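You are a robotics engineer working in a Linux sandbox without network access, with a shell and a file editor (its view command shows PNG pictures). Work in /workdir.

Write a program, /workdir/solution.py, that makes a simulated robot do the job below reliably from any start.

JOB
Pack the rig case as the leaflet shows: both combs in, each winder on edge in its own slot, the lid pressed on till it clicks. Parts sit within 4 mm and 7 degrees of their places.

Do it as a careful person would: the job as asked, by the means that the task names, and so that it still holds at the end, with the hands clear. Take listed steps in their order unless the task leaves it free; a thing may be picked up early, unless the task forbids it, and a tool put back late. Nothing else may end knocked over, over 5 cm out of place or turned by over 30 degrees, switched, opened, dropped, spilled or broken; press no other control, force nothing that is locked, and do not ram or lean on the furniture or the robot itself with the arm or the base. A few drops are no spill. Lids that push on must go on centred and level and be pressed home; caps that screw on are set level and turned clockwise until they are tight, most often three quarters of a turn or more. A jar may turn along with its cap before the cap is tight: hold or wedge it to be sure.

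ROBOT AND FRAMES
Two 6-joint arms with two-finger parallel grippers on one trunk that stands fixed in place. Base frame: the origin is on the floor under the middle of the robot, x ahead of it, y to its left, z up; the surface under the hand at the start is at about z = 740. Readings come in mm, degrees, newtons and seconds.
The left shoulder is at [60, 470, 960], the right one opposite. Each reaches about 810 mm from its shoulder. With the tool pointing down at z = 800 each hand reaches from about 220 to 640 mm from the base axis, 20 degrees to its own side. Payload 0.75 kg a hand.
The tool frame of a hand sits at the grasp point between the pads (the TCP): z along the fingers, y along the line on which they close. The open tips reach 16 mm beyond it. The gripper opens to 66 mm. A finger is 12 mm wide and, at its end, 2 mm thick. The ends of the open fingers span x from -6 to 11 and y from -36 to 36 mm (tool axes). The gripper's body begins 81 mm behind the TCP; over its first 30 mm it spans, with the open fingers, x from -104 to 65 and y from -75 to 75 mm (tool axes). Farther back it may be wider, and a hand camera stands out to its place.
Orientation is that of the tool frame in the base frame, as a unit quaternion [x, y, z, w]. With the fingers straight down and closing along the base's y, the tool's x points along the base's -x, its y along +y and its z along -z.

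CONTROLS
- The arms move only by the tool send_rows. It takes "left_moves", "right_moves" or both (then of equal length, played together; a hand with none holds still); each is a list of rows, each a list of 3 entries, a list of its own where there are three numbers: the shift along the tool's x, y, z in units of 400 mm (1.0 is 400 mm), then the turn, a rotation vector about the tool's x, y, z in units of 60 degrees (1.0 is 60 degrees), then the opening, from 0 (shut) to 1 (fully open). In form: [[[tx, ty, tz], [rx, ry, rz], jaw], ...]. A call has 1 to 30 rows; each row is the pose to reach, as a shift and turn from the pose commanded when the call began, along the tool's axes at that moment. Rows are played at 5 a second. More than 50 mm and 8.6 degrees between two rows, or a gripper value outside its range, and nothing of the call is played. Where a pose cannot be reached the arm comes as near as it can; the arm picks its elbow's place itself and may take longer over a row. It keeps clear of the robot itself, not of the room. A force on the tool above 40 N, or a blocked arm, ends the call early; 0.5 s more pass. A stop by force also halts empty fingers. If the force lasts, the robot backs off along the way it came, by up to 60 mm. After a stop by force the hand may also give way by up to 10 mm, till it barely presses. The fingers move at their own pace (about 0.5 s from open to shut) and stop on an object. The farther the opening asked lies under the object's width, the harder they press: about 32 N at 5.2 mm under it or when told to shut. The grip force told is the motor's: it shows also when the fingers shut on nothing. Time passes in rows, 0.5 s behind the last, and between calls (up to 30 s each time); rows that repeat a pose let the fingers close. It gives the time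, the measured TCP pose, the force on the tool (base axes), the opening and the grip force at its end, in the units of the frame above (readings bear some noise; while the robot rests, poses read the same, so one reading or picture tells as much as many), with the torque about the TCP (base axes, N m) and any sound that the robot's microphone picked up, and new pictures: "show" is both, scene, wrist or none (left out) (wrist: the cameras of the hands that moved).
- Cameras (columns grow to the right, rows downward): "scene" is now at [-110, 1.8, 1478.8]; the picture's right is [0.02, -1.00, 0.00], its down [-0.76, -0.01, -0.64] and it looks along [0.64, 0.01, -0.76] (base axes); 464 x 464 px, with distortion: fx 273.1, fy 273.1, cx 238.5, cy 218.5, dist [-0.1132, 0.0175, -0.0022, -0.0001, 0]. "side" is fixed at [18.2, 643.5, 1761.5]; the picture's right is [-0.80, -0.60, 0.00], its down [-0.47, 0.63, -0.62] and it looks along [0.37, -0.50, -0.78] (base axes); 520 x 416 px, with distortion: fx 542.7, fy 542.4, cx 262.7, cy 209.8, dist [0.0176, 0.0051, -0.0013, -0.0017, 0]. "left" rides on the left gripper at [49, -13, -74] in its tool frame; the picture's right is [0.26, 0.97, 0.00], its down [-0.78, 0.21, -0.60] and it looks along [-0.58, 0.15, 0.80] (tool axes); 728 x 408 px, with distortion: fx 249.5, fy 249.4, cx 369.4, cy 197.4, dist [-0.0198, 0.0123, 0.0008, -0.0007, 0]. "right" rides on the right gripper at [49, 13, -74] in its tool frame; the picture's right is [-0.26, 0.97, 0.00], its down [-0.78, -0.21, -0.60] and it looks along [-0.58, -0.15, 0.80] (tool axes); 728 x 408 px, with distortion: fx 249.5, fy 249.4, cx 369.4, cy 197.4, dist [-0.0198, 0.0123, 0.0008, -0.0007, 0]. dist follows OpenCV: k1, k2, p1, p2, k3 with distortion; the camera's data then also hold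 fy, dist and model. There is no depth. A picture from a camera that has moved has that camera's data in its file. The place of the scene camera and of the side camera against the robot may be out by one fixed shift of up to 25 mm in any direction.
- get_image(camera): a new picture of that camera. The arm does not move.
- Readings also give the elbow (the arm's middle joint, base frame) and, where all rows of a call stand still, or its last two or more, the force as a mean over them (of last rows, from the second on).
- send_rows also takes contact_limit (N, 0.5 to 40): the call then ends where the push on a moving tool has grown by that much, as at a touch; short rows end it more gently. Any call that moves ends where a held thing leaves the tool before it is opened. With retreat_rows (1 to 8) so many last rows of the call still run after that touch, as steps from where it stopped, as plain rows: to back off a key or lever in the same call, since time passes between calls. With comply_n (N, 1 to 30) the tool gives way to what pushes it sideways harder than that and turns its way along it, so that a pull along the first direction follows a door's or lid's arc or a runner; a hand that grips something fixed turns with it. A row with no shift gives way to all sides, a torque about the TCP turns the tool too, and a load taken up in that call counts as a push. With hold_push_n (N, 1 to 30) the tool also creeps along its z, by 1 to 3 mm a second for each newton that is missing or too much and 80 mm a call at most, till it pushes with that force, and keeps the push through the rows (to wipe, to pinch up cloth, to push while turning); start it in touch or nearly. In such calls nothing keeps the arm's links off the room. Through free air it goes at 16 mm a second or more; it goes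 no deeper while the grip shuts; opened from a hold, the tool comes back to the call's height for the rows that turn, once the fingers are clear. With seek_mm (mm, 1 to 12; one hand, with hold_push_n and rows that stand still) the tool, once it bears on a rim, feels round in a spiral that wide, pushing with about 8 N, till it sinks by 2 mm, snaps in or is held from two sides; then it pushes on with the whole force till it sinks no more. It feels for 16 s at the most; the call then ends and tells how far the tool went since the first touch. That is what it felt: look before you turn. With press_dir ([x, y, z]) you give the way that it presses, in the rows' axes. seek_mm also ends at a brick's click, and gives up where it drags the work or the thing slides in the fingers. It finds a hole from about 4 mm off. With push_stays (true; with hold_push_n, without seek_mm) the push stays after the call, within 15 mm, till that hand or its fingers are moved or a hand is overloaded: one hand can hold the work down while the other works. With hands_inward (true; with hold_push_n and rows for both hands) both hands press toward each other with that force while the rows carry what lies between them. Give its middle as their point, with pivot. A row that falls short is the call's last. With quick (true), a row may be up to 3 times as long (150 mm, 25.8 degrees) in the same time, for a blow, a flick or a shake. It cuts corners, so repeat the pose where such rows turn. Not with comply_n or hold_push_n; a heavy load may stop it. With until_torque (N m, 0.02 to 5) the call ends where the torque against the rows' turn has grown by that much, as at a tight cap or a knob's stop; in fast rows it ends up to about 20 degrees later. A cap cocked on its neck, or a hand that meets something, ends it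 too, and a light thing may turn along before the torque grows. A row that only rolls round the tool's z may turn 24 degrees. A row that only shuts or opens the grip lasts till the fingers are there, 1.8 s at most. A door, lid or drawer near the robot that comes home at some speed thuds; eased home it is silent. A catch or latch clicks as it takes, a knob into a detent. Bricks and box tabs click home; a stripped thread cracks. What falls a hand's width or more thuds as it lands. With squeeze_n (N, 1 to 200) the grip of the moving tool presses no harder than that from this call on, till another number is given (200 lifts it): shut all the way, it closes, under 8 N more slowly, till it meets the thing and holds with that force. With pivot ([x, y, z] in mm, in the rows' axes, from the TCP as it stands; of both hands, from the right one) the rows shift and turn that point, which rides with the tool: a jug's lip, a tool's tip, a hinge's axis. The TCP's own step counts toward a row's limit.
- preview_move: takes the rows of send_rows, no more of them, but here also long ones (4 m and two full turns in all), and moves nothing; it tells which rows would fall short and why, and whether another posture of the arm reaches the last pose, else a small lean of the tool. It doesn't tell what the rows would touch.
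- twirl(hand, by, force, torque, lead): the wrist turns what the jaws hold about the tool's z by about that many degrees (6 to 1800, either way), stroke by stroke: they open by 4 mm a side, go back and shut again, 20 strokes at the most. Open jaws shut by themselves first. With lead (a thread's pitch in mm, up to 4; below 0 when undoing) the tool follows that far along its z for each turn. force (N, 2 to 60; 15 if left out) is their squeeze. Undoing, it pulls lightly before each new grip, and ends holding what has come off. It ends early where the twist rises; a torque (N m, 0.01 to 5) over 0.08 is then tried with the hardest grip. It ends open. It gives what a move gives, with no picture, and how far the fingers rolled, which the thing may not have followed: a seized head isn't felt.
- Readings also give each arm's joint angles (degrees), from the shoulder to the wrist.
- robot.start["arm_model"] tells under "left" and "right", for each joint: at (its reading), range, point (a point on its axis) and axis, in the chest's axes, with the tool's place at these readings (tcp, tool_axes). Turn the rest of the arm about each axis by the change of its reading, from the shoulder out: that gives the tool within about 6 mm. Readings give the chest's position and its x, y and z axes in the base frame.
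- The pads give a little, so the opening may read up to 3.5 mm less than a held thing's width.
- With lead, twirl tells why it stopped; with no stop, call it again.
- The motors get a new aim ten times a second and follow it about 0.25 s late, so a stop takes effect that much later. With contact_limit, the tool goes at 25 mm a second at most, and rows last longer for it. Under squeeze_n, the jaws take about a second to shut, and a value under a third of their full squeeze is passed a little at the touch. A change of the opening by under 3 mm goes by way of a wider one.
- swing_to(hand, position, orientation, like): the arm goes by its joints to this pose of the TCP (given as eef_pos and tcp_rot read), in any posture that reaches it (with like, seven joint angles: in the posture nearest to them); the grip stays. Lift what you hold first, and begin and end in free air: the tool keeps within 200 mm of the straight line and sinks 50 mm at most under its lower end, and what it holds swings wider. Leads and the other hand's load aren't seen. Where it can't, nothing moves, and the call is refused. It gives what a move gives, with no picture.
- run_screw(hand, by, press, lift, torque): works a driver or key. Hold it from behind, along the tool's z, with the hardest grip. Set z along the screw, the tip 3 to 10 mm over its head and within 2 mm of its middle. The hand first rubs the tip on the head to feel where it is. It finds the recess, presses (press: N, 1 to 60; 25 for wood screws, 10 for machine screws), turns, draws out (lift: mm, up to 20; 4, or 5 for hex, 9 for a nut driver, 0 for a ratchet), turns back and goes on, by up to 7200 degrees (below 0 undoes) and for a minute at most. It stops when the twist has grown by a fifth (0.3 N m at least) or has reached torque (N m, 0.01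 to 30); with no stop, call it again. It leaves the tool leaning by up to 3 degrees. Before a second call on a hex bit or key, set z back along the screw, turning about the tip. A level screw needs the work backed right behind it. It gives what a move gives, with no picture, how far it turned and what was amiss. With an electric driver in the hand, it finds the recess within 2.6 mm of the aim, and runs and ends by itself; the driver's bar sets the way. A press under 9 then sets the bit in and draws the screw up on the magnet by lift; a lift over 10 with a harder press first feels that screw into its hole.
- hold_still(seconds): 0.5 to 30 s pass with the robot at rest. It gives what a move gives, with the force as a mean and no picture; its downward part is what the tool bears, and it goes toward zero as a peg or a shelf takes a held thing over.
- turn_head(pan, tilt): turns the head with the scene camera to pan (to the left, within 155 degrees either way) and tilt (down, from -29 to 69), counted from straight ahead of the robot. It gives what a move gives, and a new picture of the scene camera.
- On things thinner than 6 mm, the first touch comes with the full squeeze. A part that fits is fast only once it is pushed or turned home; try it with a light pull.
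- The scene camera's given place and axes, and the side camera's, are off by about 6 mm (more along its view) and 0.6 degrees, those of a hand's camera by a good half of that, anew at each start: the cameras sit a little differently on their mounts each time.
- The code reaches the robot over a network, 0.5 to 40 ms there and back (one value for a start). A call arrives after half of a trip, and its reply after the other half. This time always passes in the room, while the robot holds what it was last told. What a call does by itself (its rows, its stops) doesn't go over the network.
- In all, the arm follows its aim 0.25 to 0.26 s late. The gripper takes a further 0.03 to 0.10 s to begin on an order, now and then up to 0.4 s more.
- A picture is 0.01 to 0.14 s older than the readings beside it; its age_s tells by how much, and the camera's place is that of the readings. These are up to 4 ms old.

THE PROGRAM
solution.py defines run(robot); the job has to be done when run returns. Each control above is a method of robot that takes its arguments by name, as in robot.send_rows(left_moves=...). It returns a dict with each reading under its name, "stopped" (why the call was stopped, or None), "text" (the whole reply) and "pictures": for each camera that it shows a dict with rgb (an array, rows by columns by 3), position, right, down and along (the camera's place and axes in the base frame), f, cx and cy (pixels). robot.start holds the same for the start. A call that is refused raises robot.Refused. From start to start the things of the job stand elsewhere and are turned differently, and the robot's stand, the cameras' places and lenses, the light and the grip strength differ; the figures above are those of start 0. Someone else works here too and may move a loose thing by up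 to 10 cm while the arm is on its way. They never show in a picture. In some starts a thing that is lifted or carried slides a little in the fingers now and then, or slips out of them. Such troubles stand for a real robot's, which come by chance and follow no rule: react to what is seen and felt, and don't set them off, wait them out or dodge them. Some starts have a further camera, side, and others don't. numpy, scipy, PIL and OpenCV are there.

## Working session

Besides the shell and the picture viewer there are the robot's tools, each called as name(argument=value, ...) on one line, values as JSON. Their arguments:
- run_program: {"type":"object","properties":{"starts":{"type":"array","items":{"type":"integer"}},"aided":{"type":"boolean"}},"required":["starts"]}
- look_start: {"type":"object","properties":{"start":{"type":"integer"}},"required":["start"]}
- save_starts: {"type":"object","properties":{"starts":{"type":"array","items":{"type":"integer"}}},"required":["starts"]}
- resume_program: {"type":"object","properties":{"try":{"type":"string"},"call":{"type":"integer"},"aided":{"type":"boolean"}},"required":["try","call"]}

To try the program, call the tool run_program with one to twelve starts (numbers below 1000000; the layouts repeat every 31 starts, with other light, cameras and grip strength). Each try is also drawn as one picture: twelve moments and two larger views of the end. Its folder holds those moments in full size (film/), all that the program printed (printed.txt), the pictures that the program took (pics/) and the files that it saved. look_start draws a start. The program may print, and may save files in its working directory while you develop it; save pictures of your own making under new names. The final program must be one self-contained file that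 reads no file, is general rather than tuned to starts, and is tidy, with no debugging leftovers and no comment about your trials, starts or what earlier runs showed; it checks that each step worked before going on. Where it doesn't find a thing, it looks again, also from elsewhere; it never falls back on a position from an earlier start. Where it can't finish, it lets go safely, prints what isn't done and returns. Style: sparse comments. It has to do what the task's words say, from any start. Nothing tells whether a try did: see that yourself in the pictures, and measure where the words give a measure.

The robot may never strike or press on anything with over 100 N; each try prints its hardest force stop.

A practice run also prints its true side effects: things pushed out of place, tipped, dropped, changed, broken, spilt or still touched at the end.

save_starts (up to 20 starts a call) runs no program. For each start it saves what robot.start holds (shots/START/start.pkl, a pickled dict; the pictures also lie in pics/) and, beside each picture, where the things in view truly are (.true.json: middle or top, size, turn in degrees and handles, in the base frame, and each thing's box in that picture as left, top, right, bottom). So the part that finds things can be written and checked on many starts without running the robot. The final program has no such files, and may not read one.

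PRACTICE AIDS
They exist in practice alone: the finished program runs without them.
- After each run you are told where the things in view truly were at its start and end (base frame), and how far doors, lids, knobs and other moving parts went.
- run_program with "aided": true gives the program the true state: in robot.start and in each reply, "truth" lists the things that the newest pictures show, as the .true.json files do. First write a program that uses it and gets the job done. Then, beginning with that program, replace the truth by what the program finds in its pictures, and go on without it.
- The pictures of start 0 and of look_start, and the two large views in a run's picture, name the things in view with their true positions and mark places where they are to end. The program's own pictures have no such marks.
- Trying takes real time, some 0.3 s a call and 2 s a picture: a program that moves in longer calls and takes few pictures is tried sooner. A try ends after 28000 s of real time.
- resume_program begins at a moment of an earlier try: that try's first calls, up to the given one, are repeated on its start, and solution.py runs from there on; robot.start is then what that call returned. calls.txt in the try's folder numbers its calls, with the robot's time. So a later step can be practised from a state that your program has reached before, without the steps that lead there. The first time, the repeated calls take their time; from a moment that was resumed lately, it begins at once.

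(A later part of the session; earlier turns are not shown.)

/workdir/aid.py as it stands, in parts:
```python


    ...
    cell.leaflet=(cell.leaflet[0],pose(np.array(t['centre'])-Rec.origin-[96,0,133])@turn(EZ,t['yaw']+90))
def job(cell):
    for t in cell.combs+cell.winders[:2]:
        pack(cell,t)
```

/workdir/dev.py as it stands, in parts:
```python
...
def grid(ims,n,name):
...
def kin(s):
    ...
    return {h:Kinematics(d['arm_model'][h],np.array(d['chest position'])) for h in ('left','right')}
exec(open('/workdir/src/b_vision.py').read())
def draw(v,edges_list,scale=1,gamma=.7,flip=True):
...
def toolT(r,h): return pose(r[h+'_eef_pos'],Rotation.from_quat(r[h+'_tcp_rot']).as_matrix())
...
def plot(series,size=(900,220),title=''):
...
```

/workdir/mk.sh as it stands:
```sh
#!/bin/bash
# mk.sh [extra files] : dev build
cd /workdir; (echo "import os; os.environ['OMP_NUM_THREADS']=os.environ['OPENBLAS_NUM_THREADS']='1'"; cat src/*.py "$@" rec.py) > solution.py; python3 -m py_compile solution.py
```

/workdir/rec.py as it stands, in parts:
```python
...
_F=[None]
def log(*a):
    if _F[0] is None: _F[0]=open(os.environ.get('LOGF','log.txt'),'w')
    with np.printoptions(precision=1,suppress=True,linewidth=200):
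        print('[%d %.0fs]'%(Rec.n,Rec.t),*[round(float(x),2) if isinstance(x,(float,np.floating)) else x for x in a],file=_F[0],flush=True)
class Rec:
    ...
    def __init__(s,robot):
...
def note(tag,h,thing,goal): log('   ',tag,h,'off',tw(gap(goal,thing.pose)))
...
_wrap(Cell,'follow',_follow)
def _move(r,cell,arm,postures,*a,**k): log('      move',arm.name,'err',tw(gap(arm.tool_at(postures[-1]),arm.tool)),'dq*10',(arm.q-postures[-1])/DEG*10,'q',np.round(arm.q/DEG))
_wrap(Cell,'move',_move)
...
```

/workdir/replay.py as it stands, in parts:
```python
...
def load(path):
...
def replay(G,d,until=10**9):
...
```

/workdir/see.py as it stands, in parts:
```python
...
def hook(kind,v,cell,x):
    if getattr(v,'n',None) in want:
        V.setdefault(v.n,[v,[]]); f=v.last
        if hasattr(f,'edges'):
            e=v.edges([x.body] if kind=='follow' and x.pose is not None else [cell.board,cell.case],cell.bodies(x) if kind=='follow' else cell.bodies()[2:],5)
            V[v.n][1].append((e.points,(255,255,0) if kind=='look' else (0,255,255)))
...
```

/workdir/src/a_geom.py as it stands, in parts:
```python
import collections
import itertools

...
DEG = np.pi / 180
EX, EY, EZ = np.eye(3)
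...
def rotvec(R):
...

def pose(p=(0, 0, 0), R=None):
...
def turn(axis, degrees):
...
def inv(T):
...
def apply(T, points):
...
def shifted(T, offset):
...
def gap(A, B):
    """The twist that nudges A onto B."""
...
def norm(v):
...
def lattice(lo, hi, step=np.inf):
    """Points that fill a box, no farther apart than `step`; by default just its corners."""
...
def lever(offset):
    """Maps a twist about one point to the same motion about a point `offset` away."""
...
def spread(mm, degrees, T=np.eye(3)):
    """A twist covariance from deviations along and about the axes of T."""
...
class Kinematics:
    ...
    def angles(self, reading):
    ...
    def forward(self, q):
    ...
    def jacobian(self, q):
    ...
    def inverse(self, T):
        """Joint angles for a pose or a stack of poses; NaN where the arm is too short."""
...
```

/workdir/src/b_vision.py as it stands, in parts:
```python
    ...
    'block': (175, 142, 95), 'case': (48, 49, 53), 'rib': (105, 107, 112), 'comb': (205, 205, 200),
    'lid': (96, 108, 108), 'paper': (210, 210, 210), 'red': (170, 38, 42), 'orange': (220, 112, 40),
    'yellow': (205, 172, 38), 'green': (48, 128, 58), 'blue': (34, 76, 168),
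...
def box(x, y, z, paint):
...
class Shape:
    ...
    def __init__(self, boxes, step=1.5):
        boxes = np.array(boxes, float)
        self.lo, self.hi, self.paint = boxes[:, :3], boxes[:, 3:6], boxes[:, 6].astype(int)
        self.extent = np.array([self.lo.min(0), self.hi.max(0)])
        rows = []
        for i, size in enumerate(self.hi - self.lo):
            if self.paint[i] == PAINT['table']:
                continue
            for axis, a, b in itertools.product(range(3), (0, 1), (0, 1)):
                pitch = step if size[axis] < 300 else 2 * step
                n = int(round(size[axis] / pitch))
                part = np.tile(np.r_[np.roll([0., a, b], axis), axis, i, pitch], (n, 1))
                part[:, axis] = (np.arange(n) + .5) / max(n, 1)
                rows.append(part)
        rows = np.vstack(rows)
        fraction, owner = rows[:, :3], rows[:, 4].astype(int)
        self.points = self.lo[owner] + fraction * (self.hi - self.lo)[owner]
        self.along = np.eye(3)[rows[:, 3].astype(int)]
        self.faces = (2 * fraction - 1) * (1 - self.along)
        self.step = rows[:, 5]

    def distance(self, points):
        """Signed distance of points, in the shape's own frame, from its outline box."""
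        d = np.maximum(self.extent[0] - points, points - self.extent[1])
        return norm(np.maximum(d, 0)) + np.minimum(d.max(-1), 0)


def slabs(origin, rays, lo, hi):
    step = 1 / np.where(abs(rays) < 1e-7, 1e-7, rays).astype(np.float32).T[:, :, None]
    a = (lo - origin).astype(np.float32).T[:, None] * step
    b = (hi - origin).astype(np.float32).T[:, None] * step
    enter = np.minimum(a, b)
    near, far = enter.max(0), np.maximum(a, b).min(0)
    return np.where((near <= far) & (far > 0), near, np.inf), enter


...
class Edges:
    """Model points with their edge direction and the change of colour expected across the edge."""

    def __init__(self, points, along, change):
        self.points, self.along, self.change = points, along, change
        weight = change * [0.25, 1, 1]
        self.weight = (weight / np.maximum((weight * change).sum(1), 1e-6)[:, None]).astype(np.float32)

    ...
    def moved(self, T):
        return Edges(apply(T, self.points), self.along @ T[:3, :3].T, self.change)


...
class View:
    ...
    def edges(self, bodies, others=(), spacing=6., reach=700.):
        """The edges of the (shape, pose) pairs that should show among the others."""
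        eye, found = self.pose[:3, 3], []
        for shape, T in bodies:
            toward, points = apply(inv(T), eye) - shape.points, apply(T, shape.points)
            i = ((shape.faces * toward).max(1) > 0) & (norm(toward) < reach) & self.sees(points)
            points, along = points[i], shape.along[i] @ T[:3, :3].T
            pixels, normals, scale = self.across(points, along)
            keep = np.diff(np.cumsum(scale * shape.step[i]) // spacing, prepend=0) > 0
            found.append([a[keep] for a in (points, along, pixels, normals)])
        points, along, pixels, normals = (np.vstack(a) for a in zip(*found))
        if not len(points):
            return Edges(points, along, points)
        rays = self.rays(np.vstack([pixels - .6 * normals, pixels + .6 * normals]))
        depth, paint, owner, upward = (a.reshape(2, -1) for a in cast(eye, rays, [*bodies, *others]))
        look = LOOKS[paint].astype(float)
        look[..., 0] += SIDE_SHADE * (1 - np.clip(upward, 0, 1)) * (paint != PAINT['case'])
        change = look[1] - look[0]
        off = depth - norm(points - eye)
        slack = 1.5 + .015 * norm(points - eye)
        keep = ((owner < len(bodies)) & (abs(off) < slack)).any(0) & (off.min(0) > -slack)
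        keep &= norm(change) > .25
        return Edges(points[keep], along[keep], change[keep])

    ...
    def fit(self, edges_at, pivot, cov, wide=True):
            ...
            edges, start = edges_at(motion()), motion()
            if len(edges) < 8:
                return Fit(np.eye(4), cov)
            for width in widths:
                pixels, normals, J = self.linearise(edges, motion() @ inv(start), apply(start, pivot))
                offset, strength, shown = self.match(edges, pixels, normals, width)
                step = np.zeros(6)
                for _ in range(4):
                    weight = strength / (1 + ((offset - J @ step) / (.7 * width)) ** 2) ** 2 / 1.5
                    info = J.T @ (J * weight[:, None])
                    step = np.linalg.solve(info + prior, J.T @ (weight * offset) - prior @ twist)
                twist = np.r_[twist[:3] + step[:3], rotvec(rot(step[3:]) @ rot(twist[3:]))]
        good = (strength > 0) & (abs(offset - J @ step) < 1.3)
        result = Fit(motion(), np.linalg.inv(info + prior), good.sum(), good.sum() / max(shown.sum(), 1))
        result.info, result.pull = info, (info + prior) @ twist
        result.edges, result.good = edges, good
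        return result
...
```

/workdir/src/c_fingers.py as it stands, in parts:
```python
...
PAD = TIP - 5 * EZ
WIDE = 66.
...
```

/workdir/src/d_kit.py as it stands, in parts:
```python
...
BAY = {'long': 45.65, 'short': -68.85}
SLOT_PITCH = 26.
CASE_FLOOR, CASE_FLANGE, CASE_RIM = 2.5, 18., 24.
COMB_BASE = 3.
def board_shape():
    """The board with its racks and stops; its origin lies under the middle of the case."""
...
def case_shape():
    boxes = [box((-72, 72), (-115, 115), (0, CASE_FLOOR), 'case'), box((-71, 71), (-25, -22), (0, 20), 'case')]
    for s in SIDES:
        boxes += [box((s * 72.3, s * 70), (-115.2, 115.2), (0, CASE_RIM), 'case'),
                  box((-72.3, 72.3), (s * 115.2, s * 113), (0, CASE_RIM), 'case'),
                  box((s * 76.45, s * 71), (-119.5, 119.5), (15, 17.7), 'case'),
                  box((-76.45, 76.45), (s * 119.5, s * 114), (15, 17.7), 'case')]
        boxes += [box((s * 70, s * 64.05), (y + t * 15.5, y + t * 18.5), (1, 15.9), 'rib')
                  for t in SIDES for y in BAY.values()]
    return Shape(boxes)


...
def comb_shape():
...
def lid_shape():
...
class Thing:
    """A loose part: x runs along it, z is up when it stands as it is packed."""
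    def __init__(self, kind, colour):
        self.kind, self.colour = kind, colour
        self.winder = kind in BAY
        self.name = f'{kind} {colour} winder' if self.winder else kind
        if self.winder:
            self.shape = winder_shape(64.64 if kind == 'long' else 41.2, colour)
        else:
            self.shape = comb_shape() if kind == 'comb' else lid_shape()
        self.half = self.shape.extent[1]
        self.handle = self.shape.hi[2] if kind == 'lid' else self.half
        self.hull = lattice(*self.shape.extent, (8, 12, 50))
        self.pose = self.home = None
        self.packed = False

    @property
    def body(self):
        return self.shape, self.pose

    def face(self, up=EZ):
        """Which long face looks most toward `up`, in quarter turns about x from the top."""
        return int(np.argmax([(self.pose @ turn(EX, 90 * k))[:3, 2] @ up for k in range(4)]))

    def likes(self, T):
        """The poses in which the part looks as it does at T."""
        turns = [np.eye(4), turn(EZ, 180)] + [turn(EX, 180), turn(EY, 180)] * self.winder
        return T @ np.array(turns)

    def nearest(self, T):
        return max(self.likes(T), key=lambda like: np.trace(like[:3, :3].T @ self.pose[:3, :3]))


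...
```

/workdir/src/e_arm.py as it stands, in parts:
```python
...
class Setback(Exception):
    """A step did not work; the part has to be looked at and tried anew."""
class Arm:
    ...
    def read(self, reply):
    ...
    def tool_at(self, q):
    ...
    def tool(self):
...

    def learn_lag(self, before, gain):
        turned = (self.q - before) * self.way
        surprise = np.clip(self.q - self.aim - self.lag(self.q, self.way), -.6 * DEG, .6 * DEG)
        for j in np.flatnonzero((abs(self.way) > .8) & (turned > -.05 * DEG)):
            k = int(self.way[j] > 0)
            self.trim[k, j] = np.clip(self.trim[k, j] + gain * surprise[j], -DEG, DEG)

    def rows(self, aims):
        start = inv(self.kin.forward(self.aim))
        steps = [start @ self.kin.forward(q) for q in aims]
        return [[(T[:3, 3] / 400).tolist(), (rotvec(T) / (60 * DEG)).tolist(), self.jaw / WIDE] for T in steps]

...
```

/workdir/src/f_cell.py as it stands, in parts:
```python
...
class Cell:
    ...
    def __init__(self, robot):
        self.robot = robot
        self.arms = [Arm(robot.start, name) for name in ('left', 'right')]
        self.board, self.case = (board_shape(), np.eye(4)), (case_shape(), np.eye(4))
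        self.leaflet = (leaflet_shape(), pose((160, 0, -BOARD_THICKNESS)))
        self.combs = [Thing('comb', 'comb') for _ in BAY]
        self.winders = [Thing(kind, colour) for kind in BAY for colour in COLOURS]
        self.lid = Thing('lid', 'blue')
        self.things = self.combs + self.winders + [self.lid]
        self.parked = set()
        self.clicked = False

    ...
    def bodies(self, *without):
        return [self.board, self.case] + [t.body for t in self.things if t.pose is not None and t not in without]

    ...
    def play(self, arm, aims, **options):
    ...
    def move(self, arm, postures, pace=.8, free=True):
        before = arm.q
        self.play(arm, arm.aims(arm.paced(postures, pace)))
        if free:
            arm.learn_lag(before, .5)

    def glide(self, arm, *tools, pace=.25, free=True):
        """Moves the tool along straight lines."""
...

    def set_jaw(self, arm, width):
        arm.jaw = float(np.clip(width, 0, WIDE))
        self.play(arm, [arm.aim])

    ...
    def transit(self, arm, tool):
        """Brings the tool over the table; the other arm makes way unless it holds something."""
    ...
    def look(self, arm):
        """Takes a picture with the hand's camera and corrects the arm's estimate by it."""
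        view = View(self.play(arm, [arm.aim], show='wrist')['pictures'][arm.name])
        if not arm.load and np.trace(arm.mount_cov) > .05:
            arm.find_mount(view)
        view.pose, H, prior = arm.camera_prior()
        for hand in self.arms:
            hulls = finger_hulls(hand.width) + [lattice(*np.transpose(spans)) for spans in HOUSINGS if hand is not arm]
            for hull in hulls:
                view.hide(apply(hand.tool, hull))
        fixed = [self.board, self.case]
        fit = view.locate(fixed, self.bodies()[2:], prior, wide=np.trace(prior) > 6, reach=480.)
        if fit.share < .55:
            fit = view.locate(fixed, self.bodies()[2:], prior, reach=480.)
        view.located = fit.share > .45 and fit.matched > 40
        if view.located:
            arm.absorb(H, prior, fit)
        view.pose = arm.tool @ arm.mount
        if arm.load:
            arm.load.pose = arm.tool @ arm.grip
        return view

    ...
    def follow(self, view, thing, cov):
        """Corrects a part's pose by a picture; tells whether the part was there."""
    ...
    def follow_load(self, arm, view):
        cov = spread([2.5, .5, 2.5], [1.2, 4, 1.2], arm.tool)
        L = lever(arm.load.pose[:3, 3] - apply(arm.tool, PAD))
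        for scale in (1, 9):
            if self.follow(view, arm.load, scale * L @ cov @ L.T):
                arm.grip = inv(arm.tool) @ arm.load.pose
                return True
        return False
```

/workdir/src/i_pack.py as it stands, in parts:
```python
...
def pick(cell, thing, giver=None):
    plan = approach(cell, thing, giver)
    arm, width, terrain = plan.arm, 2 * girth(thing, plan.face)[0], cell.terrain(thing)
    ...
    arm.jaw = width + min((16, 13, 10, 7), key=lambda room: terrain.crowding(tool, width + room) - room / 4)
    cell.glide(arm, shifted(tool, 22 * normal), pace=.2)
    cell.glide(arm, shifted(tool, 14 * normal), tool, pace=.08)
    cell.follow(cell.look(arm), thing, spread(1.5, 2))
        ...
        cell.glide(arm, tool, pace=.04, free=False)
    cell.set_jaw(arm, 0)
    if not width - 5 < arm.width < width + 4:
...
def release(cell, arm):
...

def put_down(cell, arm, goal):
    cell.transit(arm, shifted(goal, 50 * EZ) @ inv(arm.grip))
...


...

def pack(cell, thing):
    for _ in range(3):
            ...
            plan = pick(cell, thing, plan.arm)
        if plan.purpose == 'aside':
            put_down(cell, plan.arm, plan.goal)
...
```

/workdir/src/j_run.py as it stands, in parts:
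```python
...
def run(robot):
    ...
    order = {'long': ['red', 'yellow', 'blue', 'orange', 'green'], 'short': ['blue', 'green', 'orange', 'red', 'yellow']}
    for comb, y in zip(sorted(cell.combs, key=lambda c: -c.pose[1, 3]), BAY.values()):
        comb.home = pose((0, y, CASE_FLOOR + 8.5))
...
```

View /workdir/v/a.png

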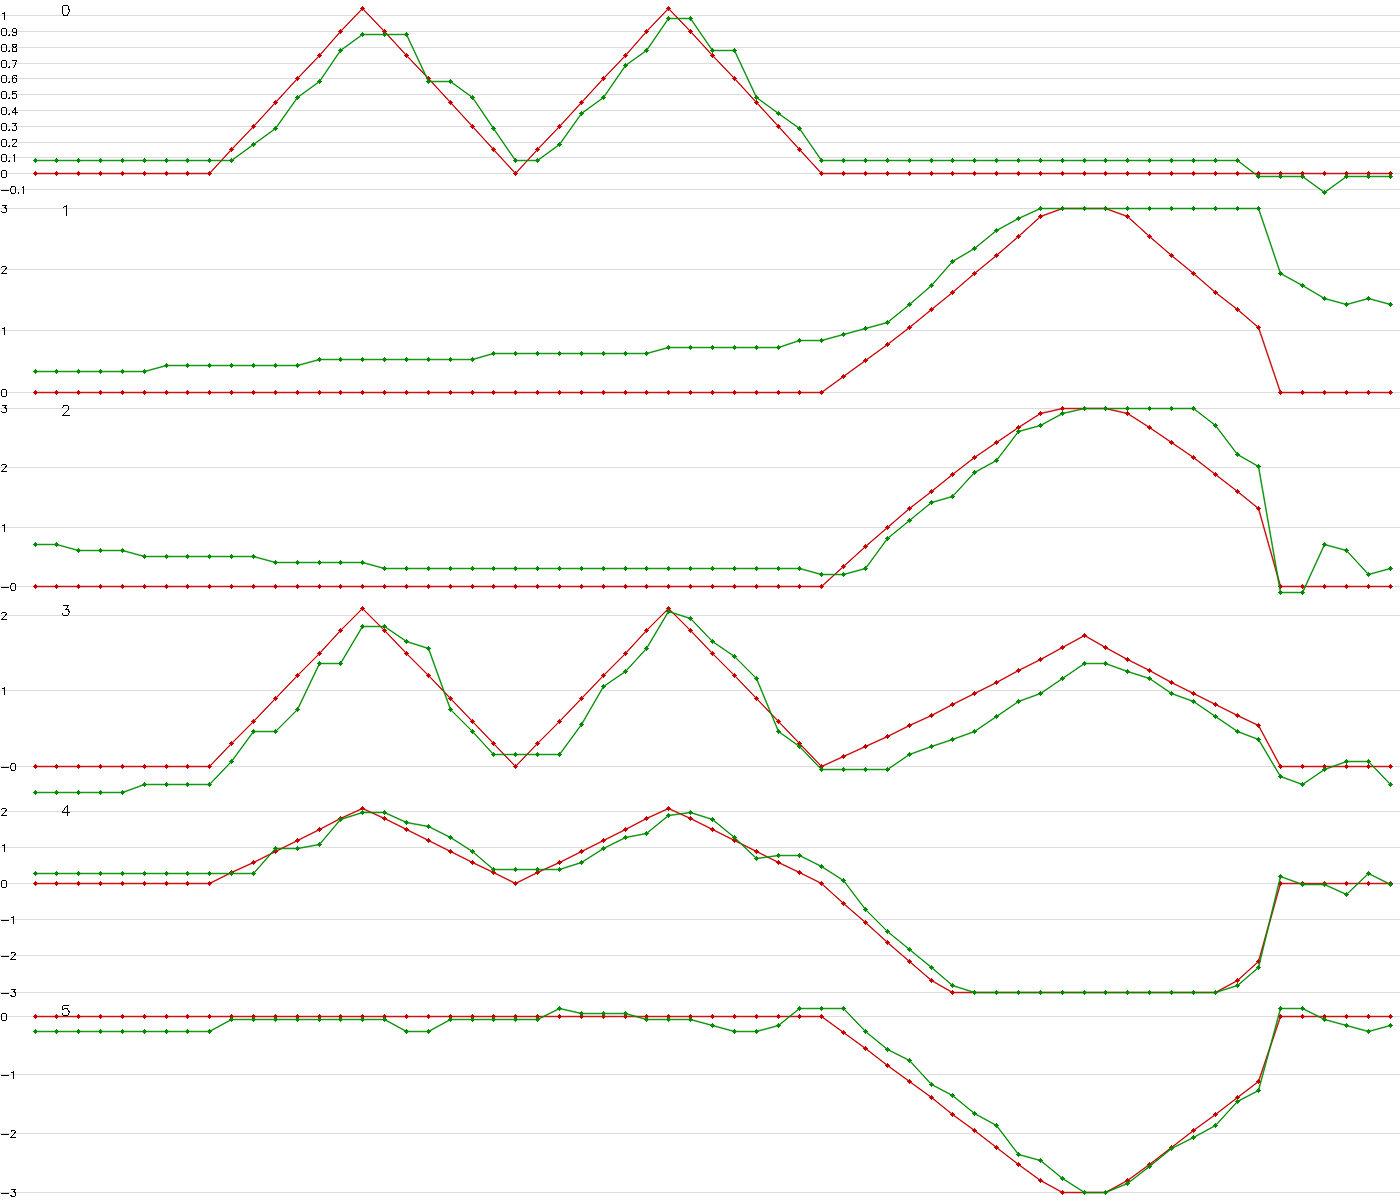

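```bash
cd /workdir && python3 - <<'EOF'
from dev import *
S=[]
for s in (0,16):
    L=pickle.load(open(f'runs/007_start{s}/log.pkl','rb')); k=kin(s)['right']
    L=[l for l in L if l[1]=='right' and 'right_joint angles' in l[3]]
    A=np.array([l[2] for l in L])/DEG
    Q2=np.array([k.angles(l[3]['right_joint angles']) for l in L])/DEG
    E=np.array([gap(k.forward(l[2]),toolT(l[3],'right')) for l in L])*[1,1,1,1/DEG,1/DEG,1/DEG]
    S.append((Q2-A,E))
grid([plot([s[m][10:56,j] for s in S],(700,170),str(j)) for j in range(6) for m in (0,1)],2,'v/a.png')
EOF
```

```text
(no output)
```

View /workdir/v/a.png

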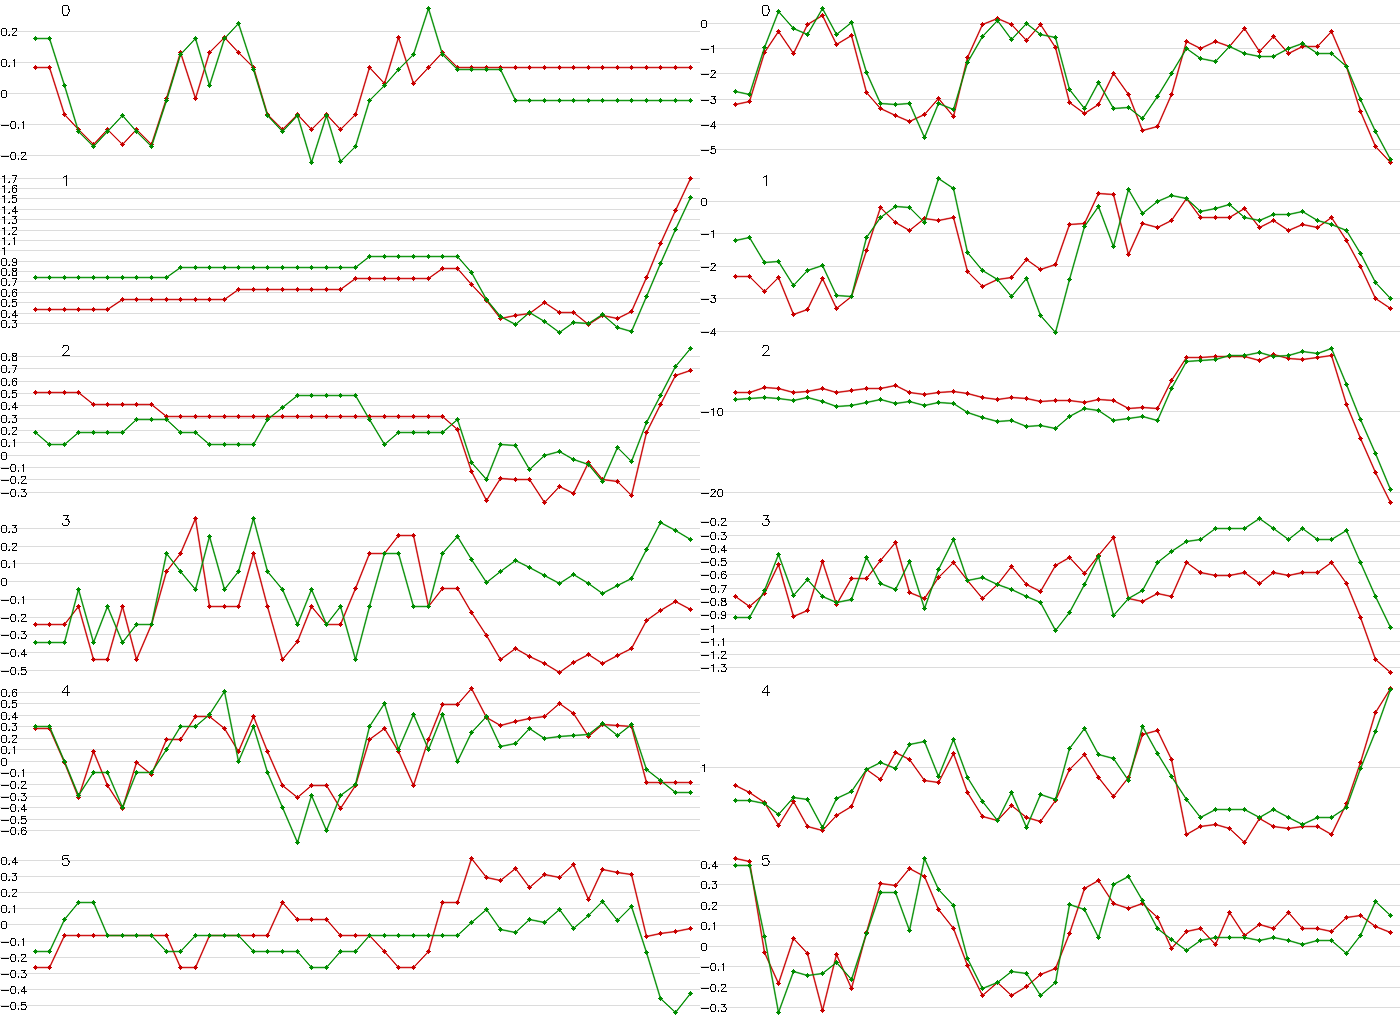

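```bash
cd /workdir
grep -n "follow long" runs/008_start19/log.txt | sed 's/  */ /g' | cut -c1-150 | head -24; python3 - <<'EOF'
import glob,cv2,numpy as np,dev
f=sorted(glob.glob('runs/008_start19/pics/*left.png'))+sorted(glob.glob('runs/008_start7/pics/*left.png'))
f=[sorted(glob.glob('runs/008_start19/pics/*t.png'))[-4],sorted(glob.glob('runs/008_start7/pics/*left.png'))[-4],sorted(glob.glob('runs/008_start7/pics/*left.png'))[-14],sorted(glob.glob('runs/008_start19/pics/*t.png'))[-1]]
dev.grid([cv2.imread(x)[::-1,::-1,::-1] for x in f],2,'v/a.png')
EOF
```

```text
109:[72 124s] follow long red winder True 121 0.98 moved [-0.1 1.1 -0. -0.6 -0.1 0.1] est-true [-0.1 1.1 -0. ] yaw 0.1 tilt 0.6/0
113:[75 129s] follow long red winder True 147 0.97 moved [ 0.3 -0. -0.7 -0.5 -1.1 0.1] est-true [ 0.1 1. -0.7] yaw 0.2 tilt 1.6/0
118:[80 136s] follow long red winder True 92 0.99 moved [-0.3 -0.7 -0.3 -0.2 -0.3 0.1] est-true [-0.1 1.1 -1.4] yaw -0.1 tilt 2.2/1
121:[82 140s] follow long red winder True 91 0.98 moved [ 0.1 0. 0.1 -1.2 -0. 0.2] est-true [-0.2 0.3 -0.5] yaw 0.3 tilt 2.0/2
124:[84 142s] follow long red winder True 92 0.97 moved [ 0. -0. 0. 0. -0. 0.1] est-true [ 0.2 1. -0.9] yaw 0.4 tilt 1.8/3
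129:[86 144s] follow long red winder True 91 0.95 moved [ 0. 0.2 -0.1 -0.2 -0. 0. ] est-true [-0.2 0.8 -1.3] yaw 0.8 tilt 2.2/3
134:[88 146s] follow long red winder True 94 0.96 moved [ 0. -0.1 -0.1 0. -0. 0.1] est-true [-0.2 1. -1.3] yaw 0.2 tilt 2.3/3
139:[90 148s] follow long red winder True 90 0.92 moved [ 0. 0. -0. -0. -0. 0.] est-true [-0.2 0.8 -1.3] yaw 0.1 tilt 2.1/3
144:[92 152s] follow long red winder True 93 0.98 moved [ 0. -0.1 0. 0.3 0. 0. ] est-true [ 0.4 0.2 -0.5] yaw 0.3 tilt 2.1/3
148:[95 156s] follow long red winder True 129 1.0 moved [ 0.5 1.2 0.1 -1.5 1.1 -0.2] est-true [-0.1 1.4 -0.4] yaw 0.1 tilt 1.8/0
153:[97 160s] follow long orange winder True 112 0.88 moved [ 0.2 0.9 0.5 -0.2 0.1 0.6] est-true [0.2 0.9 0.5] yaw 0.6 tilt 0.2/0
157:[100 165s] follow long orange winder True 179 0.92 moved [ 0.1 0.8 -0.5 -0.9 -1.2 0.2] est-true [ 0.3 1.8 -0.1] yaw 0.8 tilt 1.6/0
162:[105 172s] follow long orange winder True 108 1.03 moved [-0.1 -0.1 -2.2 1.9 0. 0.6] est-true [-0.8 0.5 0.3] yaw 0.2 tilt 1.5/3
165:[107 176s] follow long orange winder True 108 1.04 moved [-0.1 0.3 -0.1 -0.6 0.3 0.1] est-true [-0.4 -0.1 0.2] yaw 0.1 tilt 1.3/2
170:[112 183s] follow long orange winder True 134 0.98 moved [ 0.9 0.1 -0.8 -1. 0.3 0.1] est-true [0.2 0.8 0.1] yaw -0.0 tilt 1.3/0
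175:[116 197s] follow long orange winder True 113 0.89 moved [-0.1 -0.1 0.3 0.7 0.7 -0.1] est-true [0. 0.7 0.4] yaw -0.1 tilt 1.1/0
179:[119 202s] follow long orange winder True 140 0.86 moved [-0. 0.1 -0.9 -0.4 -0.3 0. ] est-true [ 0. 0.8 -0.5] yaw -0.0 tilt 1.2/0
184:[124 208s] follow long orange winder True 98 1.01 moved [-0.1 0.2 0.4 0.2 -0.1 -0. ] est-true [ 0.1 0.4 -0.5] yaw 0.2 tilt 1.3/1
187:[126 211s] follow long orange winder True 96 0.98 moved [-0.1 0.1 -0.1 0.4 -0.1 -0.1] est-true [-0.2 0.7 -0.2] yaw -0.2 tilt 0.4/1
190:[128 213s] follow long orange winder True 103 0.94 moved [ 0. -0.3 0.2 0. -0.2 -0.1] est-true [-0.1 0.5 -0. ] yaw 0.1 tilt 0.4/1
195:[130 216s] follow long orange winder True 102 0.89 moved [ 0. -0. -0.2 0.2 -0.3 -0.1] est-true [-0.1 0.8 -0.8] yaw -0.3 tilt 0.2/0
200:[132 218s] follow long orange winder True 101 0.83 moved [ 0.1 -0.6 0.3 -0.5 -0.1 0.1] est-true [0.6 0. 0.2] yaw 0.2 tilt 0.8/1
205:[134 220s] follow long orange winder True 102 0.82 moved [-0. 0.2 -0.2 0.6 -0.1 -0.1] est-true [ 0.1 -0.6 -0.3] yaw 0.0 tilt 0.5/1
210:[136 224s] follow long orange winder True 96 0.74 moved [ 0. -0.2 0.3 -0.2 0. 0. ] est-true [ 0.2 -0.5 -0.4] yaw -0.0 tilt 0.2/1
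```

View /workdir/v/a.png

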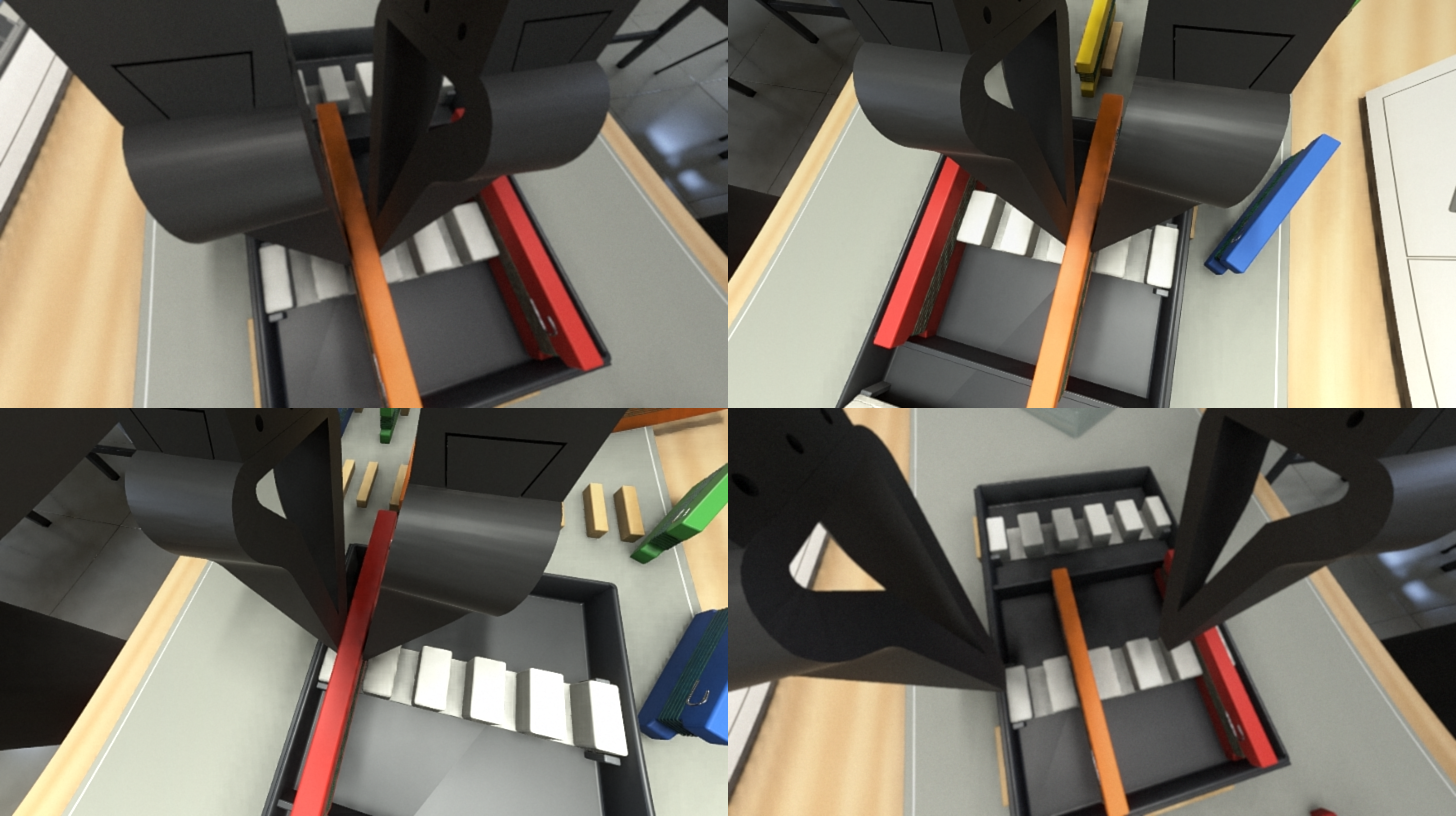

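```bash
cd /workdir && cat > ed.py <<'EOF'
def sub(f,*pairs):
    f='/workdir/'+(f if '.' in f else 'src/'+f+'.py'); s=open(f).read()
    for a,b in zip(pairs[::2],pairs[1::2]):
        assert s.count(a)==1,(f,s.count(a),a); s=s.replace(a,b)
    open(f,'w').write(s)
def block(f,start,end,new):
    f='/workdir/'+(f if '.' in f else 'src/'+f+'.py'); s=open(f).read()
    assert s.count(start)==1,(f,s.count(start),start); i=s.index(start); j=s.index(end,i+1) if end else len(s)
    open(f,'w').write(s[:i]+new+s[j:])
EOF
python3 - <<'EOF'
from ed import *
sub('b_vision',
"'lid': (96, 108, 108),","'mat': (84, 85, 89), 'lid': (96, 108, 108),",
"""    def __init__(self, points, along, change):
        self.points, self.along, self.change = points, along, change
""","""    def __init__(self, points, along, change, variance=1.5):
        self.points, self.along, self.change, self.variance = points, along, change, variance
""",
"self.along @ T[:3, :3].T, self.change)","self.along @ T[:3, :3].T, self.change, self.variance)",
"axis, i, pitch], (n, 1))","axis, i, pitch, len(rows)], (n, 1))",
"self.step = rows[:, 5]","self.step, self.edge = rows[:, 5], rows[:, 6].astype(int)",
"""            found.append([a[keep] for a in (points, along, pixels, normals)])
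        points, along, pixels, normals = (np.vstack(a) for a in zip(*found))
""","""            edge = shape.edge[i][keep]
            found.append([a[keep] for a in (points, along, pixels, normals)] + [np.bincount(edge)[edge]])
        points, along, pixels, normals, in_line = (np.concatenate(a) for a in zip(*found))
""",
"return Edges(points[keep], along[keep], change[keep])","return Edges(points[keep], along[keep], change[keep], 1 + .07 * in_line[keep])",
"** 2) ** 2 / 1.5","** 2) ** 2 / edges.variance",
)
block('b_vision',"\n    def distance(self, points):","\n\ndef slabs","")
sub('d_kit',"2.5, 18., 24.","4., 18., 24.","box((-72, 72), (-115, 115), (0, CASE_FLOOR), 'case')","box((-70, 70), (-113, 113), (0, CASE_FLOOR), 'mat')",
"self.shape = comb_shape() if kind == 'comb' else lid_shape()","self.shape = {'comb': comb_shape, 'lid': lid_shape, 'case': case_shape}[kind]()",
"self.pose = self.home = None","self.pose = self.base = self.seat = None",
"""    def face(self""","""    @property
    def home(self):
        return self.base.pose @ self.seat

    @property
    def foot(self):
        return apply(self.pose, -self.half[2] * np.sign(self.pose[2, 2]) * EZ)

    def face(self""")
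sub('e_arm',"""    def learn_lag(self""",'''    def shift_for(self, offset, point):
        """The shift of the command that moves a point of the hand by `offset`, given the joints' play."""
        J, offset = self.kin.jacobian(self.aim), offset @ self.stand[:3, :3]
        effect = (lever((point - self.tool[:3, 3]) @ self.stand[:3, :3]) @ J)[:3]
        extra = lattice((-4, -4, -4), (4, 4, 2), (.25, .25, 1))
        lead = self.way * self.FRICTION + (offset + extra) @ np.linalg.inv(J)[:, :3].T
        miss = (lead - np.clip(lead, -self.FRICTION, self.FRICTION)) @ effect.T - offset
        return offset + extra[np.argmin(miss ** 2 @ [1, 1, .15] + extra ** 2 @ [.015, .015, .03])]

    def learn_lag(self''',
"""        return [[(T[:3, 3] / 400).tolist(), (rotvec(T) / (60 * DEG)).tolist(), self.jaw / WIDE] for T in steps]""",
"""        return [[np.round(T[:3, 3] / 400, 7).tolist(), np.round(rotvec(T) / (60 * DEG), 7).tolist(), self.jaw / WIDE]
                for T in steps]""")
sub('f_cell',"self.board, self.case = (board_shape(), np.eye(4)), (case_shape(), np.eye(4))",
"self.board, self.case = (board_shape(), np.eye(4)), Thing('case', 'case')\n        self.case.pose = np.eye(4)",
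"return [self.board, self.case] + [t.body for t in self.things if t.pose is not None and t not in without]",
"return [self.board] + [t.body for t in [self.case] + self.things if t.pose is not None and t not in without]",
"fixed = [self.board, self.case]","fixed = [self.board, self.case.body]",
"arm.learn_lag(before, .5)","arm.learn_lag(before, .25)",
"    def set_jaw(",'''    def shift(self, arm, shifts):
        """Shifts the command without turning it; the arm follows such rows more exactly."""
        aim, q, start = arm.aim, arm.q, arm.kin.forward(arm.aim)
        aims = arm.kin.inverse(np.array([shifted(start, offset) for offset in shifts]))
        if not (aims[:, 1] < arm.kin.limits[1, 1]).all():
            raise Setback('out of reach')
        self.play(arm, aims)
        asked, turned = arm.aim - aim, arm.q - q
        arm.way = np.clip(arm.way + (asked - turned) / arm.FRICTION + turned * (asked * turned > 0) / (.1 * DEG), -1, 1)

    def nudge(self, arm, offset, point):
        rows = int(np.clip(norm(offset) / 2, 2, 10))
        self.shift(arm, np.linspace(0, arm.shift_for(np.asarray(offset), point), rows + 1)[1:])

    def wiggle(self, arm, radius, sink):
        phase = np.arange(1, 21) / 20
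        size = radius * np.minimum(phase / .75, (1 - phase) / .25)
        self.shift(arm, np.c_[size * np.cos(21 * phase), size * np.sin(21 * phase), -sink * phase])

    def set_jaw(''',
"""        for scale in (1, 9):
""","""        view = copy.copy(view)
        view.clear = np.pad(np.ones_like(view.clear)[2:-2, 2:-2], 2) if arm.load.kind != 'lid' else view.clear
        for scale in (1, 9):
""","spread([2.5, .5, 2.5], [1.2, 4, 1.2], arm.tool)","spread([2, .3, 2], [.8, 3, 1], arm.tool)")
sub('a_geom',"import itertools","import copy\nimport itertools")
block('i_pack',"    cell.glide(arm, shifted(tool, 22 * normal), pace=.2)","    cell.set_jaw(arm, 0)","""    cell.glide(arm, shifted(tool, 20 * normal), pace=.2)
    for height in (12, 4, 0, 0):
        if height == 0 and not looked:
            looked = cell.follow(cell.look(arm), thing, spread(1.5, 2))
        pad = apply(arm.tool, PAD)
        miss = apply(thing.pose @ plan.grasp, PAD) + height * normal - pad
        if norm(miss) > 1.2:
            cell.nudge(arm, miss, pad)
    note('grasp', 0, thing, arm.tool @ inv(plan.grasp))
""")
sub('i_pack',"    for height in (12, 4, 0, 0):","    looked = False\n    for height in (12, 4, 0, 0):")
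block('i_pack',"def put_down(","def pack(",'''def lower(cell, arm, base, seat, gates):
    """Brings the load over its seat and feels it down past the rims at the heights `gates`."""
    thing = arm.load

    def observe():
        view = cell.look(arm)
        if gates:
            cell.follow(view, base, spread([.8, .8, .3], [.1, .1, .3]))
        if not cell.follow_load(arm, view):
            raise Setback('not seen in the hand')

    def miss():
        return apply(base.pose @ seat @ inv(thing.pose), thing.foot) - thing.foot

    observe()
    for height in (15, 11, 8):
        cell.glide(arm, shifted(base.pose @ seat, (max(gates, default=0) + height) * EZ) @ inv(arm.grip), pace=.2)
        note('aligned', height, thing, base.pose @ seat)
        if not gates or abs(gap(thing.pose, base.pose @ seat)[5]) < (1 if thing.winder else .25) * DEG:
            break
    if gates:
        observe()
    pressed = wiggles = 0
    for _ in range(30):
        offset = miss()
        height = -offset[2]
        note('p %.1f f %.1f' % (pressed, arm.force[2]), wiggles, thing, base.pose @ seat)
        if height < .8 or pressed > 2.5 and height < (7 if thing.winder else 3):
            return True
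        if pressed > 3:
            if wiggles == 3:
                return False
            wiggles += 1
            cell.wiggle(arm, 1.5 + 1.5 * wiggles, 1)
            observe()
            pressed = max(pressed + 1 - (height + miss()[2]), 0)
            continue
        wary = norm(offset[:2] * [1, .5 if thing.winder else 1]) > .45 and any(0 < height - g < 5 for g in gates)
        step = 1.2 if wary else min(3.5 if height > min(gates, default=0) - 2 else 5, height + .5)
        cell.nudge(arm, np.r_[np.clip(.8 * offset[:2], -2, 2), -step], thing.foot)
        pressed = max(.85 * pressed + step - (height + miss()[2]), 0)
    return False


def place(cell, arm, goal, home):
    thing = arm.load
    base = thing.base if home else cell.case
    gates = {'comb': (20, 12), 'lid': (6,)}.get(thing.kind, (17, 14)) if home else ()
    seat = inv(base.pose) @ goal
    cell.transit(arm, shifted(goal, 50 * EZ) @ inv(arm.grip))
    for _ in range(3):
        if lower(cell, arm, base, seat, gates):
            break
        cell.glide(arm, shifted(goal, 42 * EZ) @ inv(arm.grip))
    release(cell, arm)
    note('released', 0, thing, goal)


''')
block('i_pack',"        if plan.purpose == 'aside':",None,"""        place(cell, plan.arm, plan.goal, plan.purpose == 'home')
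        if plan.purpose == 'home':
            thing.pose = max(thing.likes(thing.pose), key=lambda T: np.trace(T[:3, :3].T @ thing.home[:3, :3]))
            return
""")
block('j_run',"    for comb, y in zip(","    job(cell)","""    cell.combs.sort(key=lambda comb: -comb.pose[1, 3])
    for comb, (kind, y) in zip(cell.combs, BAY.items()):
        comb.base, comb.seat = cell.case, pose((0, y, CASE_FLOOR + 8.5))
        for winder in cell.winders:
            if winder.kind == kind:
                x = (order[kind].index(winder.colour) - 2) * SLOT_PITCH
                winder.base, winder.seat = comb, pose((x, 0, COMB_BASE - 8.5 + 15)) @ turn(EZ, 90)
    cell.lid.base, cell.lid.seat = cell.case, pose((0, 0, CASE_FLANGE + 25)) @ turn(EZ, 90)
""")
sub('aid.py',"cell.combs+cell.winders[:2]","cell.combs+cell.winders[3:7]+[cell.lid]")
sub('see.py',"[cell.board,cell.case]","[cell.board,cell.case.body]")
sub('rec.py',"def _move(r,cell,arm,postures,*a,**k): log(","def _move(r,cell,arm,postures,*a,**k): norm(gap(arm.tool_at(postures[-1]),arm.tool)[:3])>7 and log(",
"print('[%d %.0fs]'%(Rec.n,Rec.t),*[round(float(x),2) if isinstance(x,(float,np.floating)) else x for x in a],file=_F[0],flush=True)",
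"print('[%d %.0fs]'%(Rec.n,Rec.t),*[round(float(x),2) if isinstance(x,(float,np.floating)) else ' '.join(str(x).split()).replace('[ ','[') for x in a],file=_F[0],flush=True)")
EOF
./mk.sh aid.py
```

```text
(no output)
```

run_program(starts=[7,22,30], aided=true)

```text
start 7: the program ran to its end; ended at 358 s after 236 calls; force stops 0; side effects: none; picture: runs/009_start7/film.png
truly, at the start (base frame, mm): slotted comb middle [442.0, -105.0, 760.0], turned -91.0 degrees; long red winder middle [474.0, 357.0, 767.0], turned -90.0 degrees; long yellow winder middle [520.0, 357.0, 767.0], turned -90.0 degrees; long blue winder middle [382.0, 357.0, 767.0], turned -90.0 degrees; long orange winder middle [641.0, 344.0, 767.0], turned 22.0 degrees; long green winder middle [428.0, 357.0, 767.0], turned -90.0 degrees; slotted comb middle [346.0, -2.0, 760.0], turned 34.0 degrees; short blue winder middle [621.0, 127.0, 767.0], turned 61.0 degrees; short green winder middle [636.0, 233.0, 767.0], turned 57.0 degrees; short orange winder middle [462.0, 235.0, 767.0], turned -90.0 degrees; short red winder middle [335.0, 313.0, 767.0], turned 60.0 degrees; short yellow winder middle [508.0, 235.0, 767.0], turned -90.0 degrees; case lid middle [492.0, -249.0, 777.0], turned -177.0 degrees; case kit board middle [482.0, 45.0, 750.0], turned -90.0 degrees; rig case middle [507.0, 45.0, 764.0], turned -90.0 degrees
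truly, at the end (base frame, mm): slotted comb middle [508.0, -24.0, 764.0], turned -90.0 degrees; long red winder middle [474.0, 357.0, 767.0], turned -90.0 degrees; long yellow winder middle [520.0, 357.0, 767.0], turned -90.0 degrees; long blue winder middle [508.0, 91.0, 774.0], turned 90.0 degrees; long orange winder middle [641.0, 344.0, 767.0], turned 22.0 degrees; long green winder middle [560.0, 91.0, 774.0], turned 90.0 degrees; slotted comb middle [508.0, 91.0, 764.0], turned -90.0 degrees; short blue winder middle [621.0, 127.0, 767.0], turned 61.0 degrees; short green winder middle [636.0, 233.0, 767.0], turned 57.0 degrees; short orange winder middle [508.0, -21.0, 774.0], turned 89.0 degrees; short red winder middle [534.0, -21.0, 774.0], turned 89.0 degrees; short yellow winder middle [508.0, 235.0, 767.0], turned -90.0 degrees; case lid middle [507.0, 45.0, 796.0], turned -90.0 degrees; rig case middle [507.0, 46.0, 764.0], turned -90.0 degrees; case kit board middle [482.0, 45.0, 750.0], turned -90.0 degrees; case leaflet middle [794.0, 22.0, 873.0], turned -87.0 degrees

start 22: the program ran to its end; ended at 567 s after 358 calls; force stops 0; side effects: none; picture: runs/009_start22/film.png
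truly, at the start (base frame, mm): slotted comb middle [372.0, 88.0, 760.0], turned 5.0 degrees; long red winder middle [474.0, 257.0, 767.0], turned -90.0 degrees; long yellow winder middle [546.0, 225.0, 767.0], turned -89.0 degrees; long blue winder middle [382.0, 257.0, 767.0], turned -90.0 degrees; long orange winder middle [647.0, 271.0, 766.0], turned -32.0 degrees; long green winder middle [428.0, 257.0, 767.0], turned -90.0 degrees; slotted comb middle [387.0, -109.0, 760.0], turned -176.0 degrees; short blue winder middle [341.0, 228.0, 767.0], turned -97.0 degrees; short green winder middle [620.0, 92.0, 767.0], turned 166.0 degrees; short orange winder middle [462.0, 135.0, 767.0], turned -90.0 degrees; short red winder middle [296.0, -31.0, 745.0], turned -74.0 degrees; short yellow winder middle [632.0, -3.0, 767.0], turned -59.0 degrees; case lid middle [454.0, -353.0, 777.0], turned 164.0 degrees; case kit board middle [482.0, -55.0, 750.0], turned -90.0 degrees; rig case middle [507.0, -55.0, 764.0], turned -90.0 degrees; red boot sock middle [527.0, 431.0, 743.0], its own corners (two of the hem, then the upper outer ends) [[708.0, 387.0, 746.0], [533.0, 515.0, 741.0], [333.0, 416.0, 742.0], [370.0, 350.0, 746.0]], the middle of its top edge [555.0, 419.0, 742.0], 100% lying open
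truly, at the end (base frame, mm): slotted comb middle [506.0, -12.0, 770.0], turned -89.0 degrees; long red winder middle [475.0, 257.0, 767.0], turned -90.0 degrees; long yellow winder middle [547.0, 225.0, 767.0], turned -89.0 degrees; long blue winder middle [506.0, -13.0, 780.0], turned 92.0 degrees; long orange winder middle [650.0, 271.0, 766.0], turned -33.0 degrees; long green winder middle [558.0, -11.0, 777.0], turned 91.0 degrees; slotted comb middle [507.0, -126.0, 774.0], turned 91.0 degrees; short blue winder middle [342.0, 228.0, 767.0], turned -97.0 degrees; short green winder middle [621.0, 92.0, 767.0], turned 166.0 degrees; short orange winder middle [507.0, -124.0, 783.0], turned 90.0 degrees; short red winder middle [533.0, -124.0, 782.0], turned 91.0 degrees; short yellow winder middle [633.0, -3.0, 767.0], turned -59.0 degrees; case lid middle [507.0, -57.0, 802.0], turned 91.0 degrees; rig case middle [506.0, -58.0, 771.0], turned -89.0 degrees; case kit board middle [483.0, -55.0, 750.0], turned -90.0 degrees; case leaflet middle [819.0, -101.0, 873.0], turned -84.0 degrees

start 30: the program ran to its end; ended at 409 s after 280 calls; force stops 0; side effects: none; picture: runs/009_start30/film.png
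truly, at the start (base frame, mm): slotted comb middle [414.0, 101.0, 760.0], turned 0.0 degrees; long red winder middle [524.0, 307.0, 767.0], turned -90.0 degrees; long yellow winder middle [613.0, 249.0, 767.0], turned 178.0 degrees; long blue winder middle [357.0, 352.0, 755.0], turned 92.0 degrees; long orange winder middle [699.0, 307.0, 766.0], turned -26.0 degrees; long green winder middle [478.0, 307.0, 767.0], turned -90.0 degrees; slotted comb middle [404.0, -89.0, 760.0], turned 26.0 degrees; short blue winder middle [417.0, 232.0, 767.0], turned -32.0 degrees; short green winder middle [681.0, 85.0, 767.0], turned 82.0 degrees; short orange winder middle [512.0, 185.0, 767.0], turned -90.0 degrees; short red winder middle [629.0, 173.0, 767.0], turned 91.0 degrees; short yellow winder middle [705.0, 217.0, 755.0], turned 87.0 degrees; case lid middle [491.0, -330.0, 777.0], turned -107.0 degrees; case kit board middle [532.0, -5.0, 750.0], turned -90.0 degrees; rig case middle [557.0, -5.0, 764.0], turned -90.0 degrees
truly, at the end (base frame, mm): slotted comb middle [557.0, 41.0, 764.0], turned 90.0 degrees; long red winder middle [524.0, 307.0, 767.0], turned -90.0 degrees; long yellow winder middle [613.0, 249.0, 767.0], turned 178.0 degrees; long blue winder middle [557.0, 40.0, 774.0], turned 90.0 degrees; long orange winder middle [700.0, 307.0, 766.0], turned -27.0 degrees; long green winder middle [609.0, 39.0, 774.0], turned 89.0 degrees; slotted comb middle [557.0, -74.0, 764.0], turned 90.0 degrees; short blue winder middle [417.0, 232.0, 767.0], turned -32.0 degrees; short green winder middle [681.0, 85.0, 767.0], turned 82.0 degrees; short orange winder middle [557.0, -74.0, 774.0], turned 89.0 degrees; short red winder middle [583.0,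 -75.0, 774.0], turned 90.0 degrees; short yellow winder middle [705.0, 217.0, 755.0], turned 87.0 degrees; case lid middle [558.0, -5.0, 796.0], turned -90.0 degrees; rig case middle [558.0, -5.0, 764.0], turned -90.0 degrees; case kit board middle [532.0, -5.0, 750.0], turned -90.0 degrees; case leaflet middle [865.0, 18.0, 873.0], turned -79.0 degrees
```

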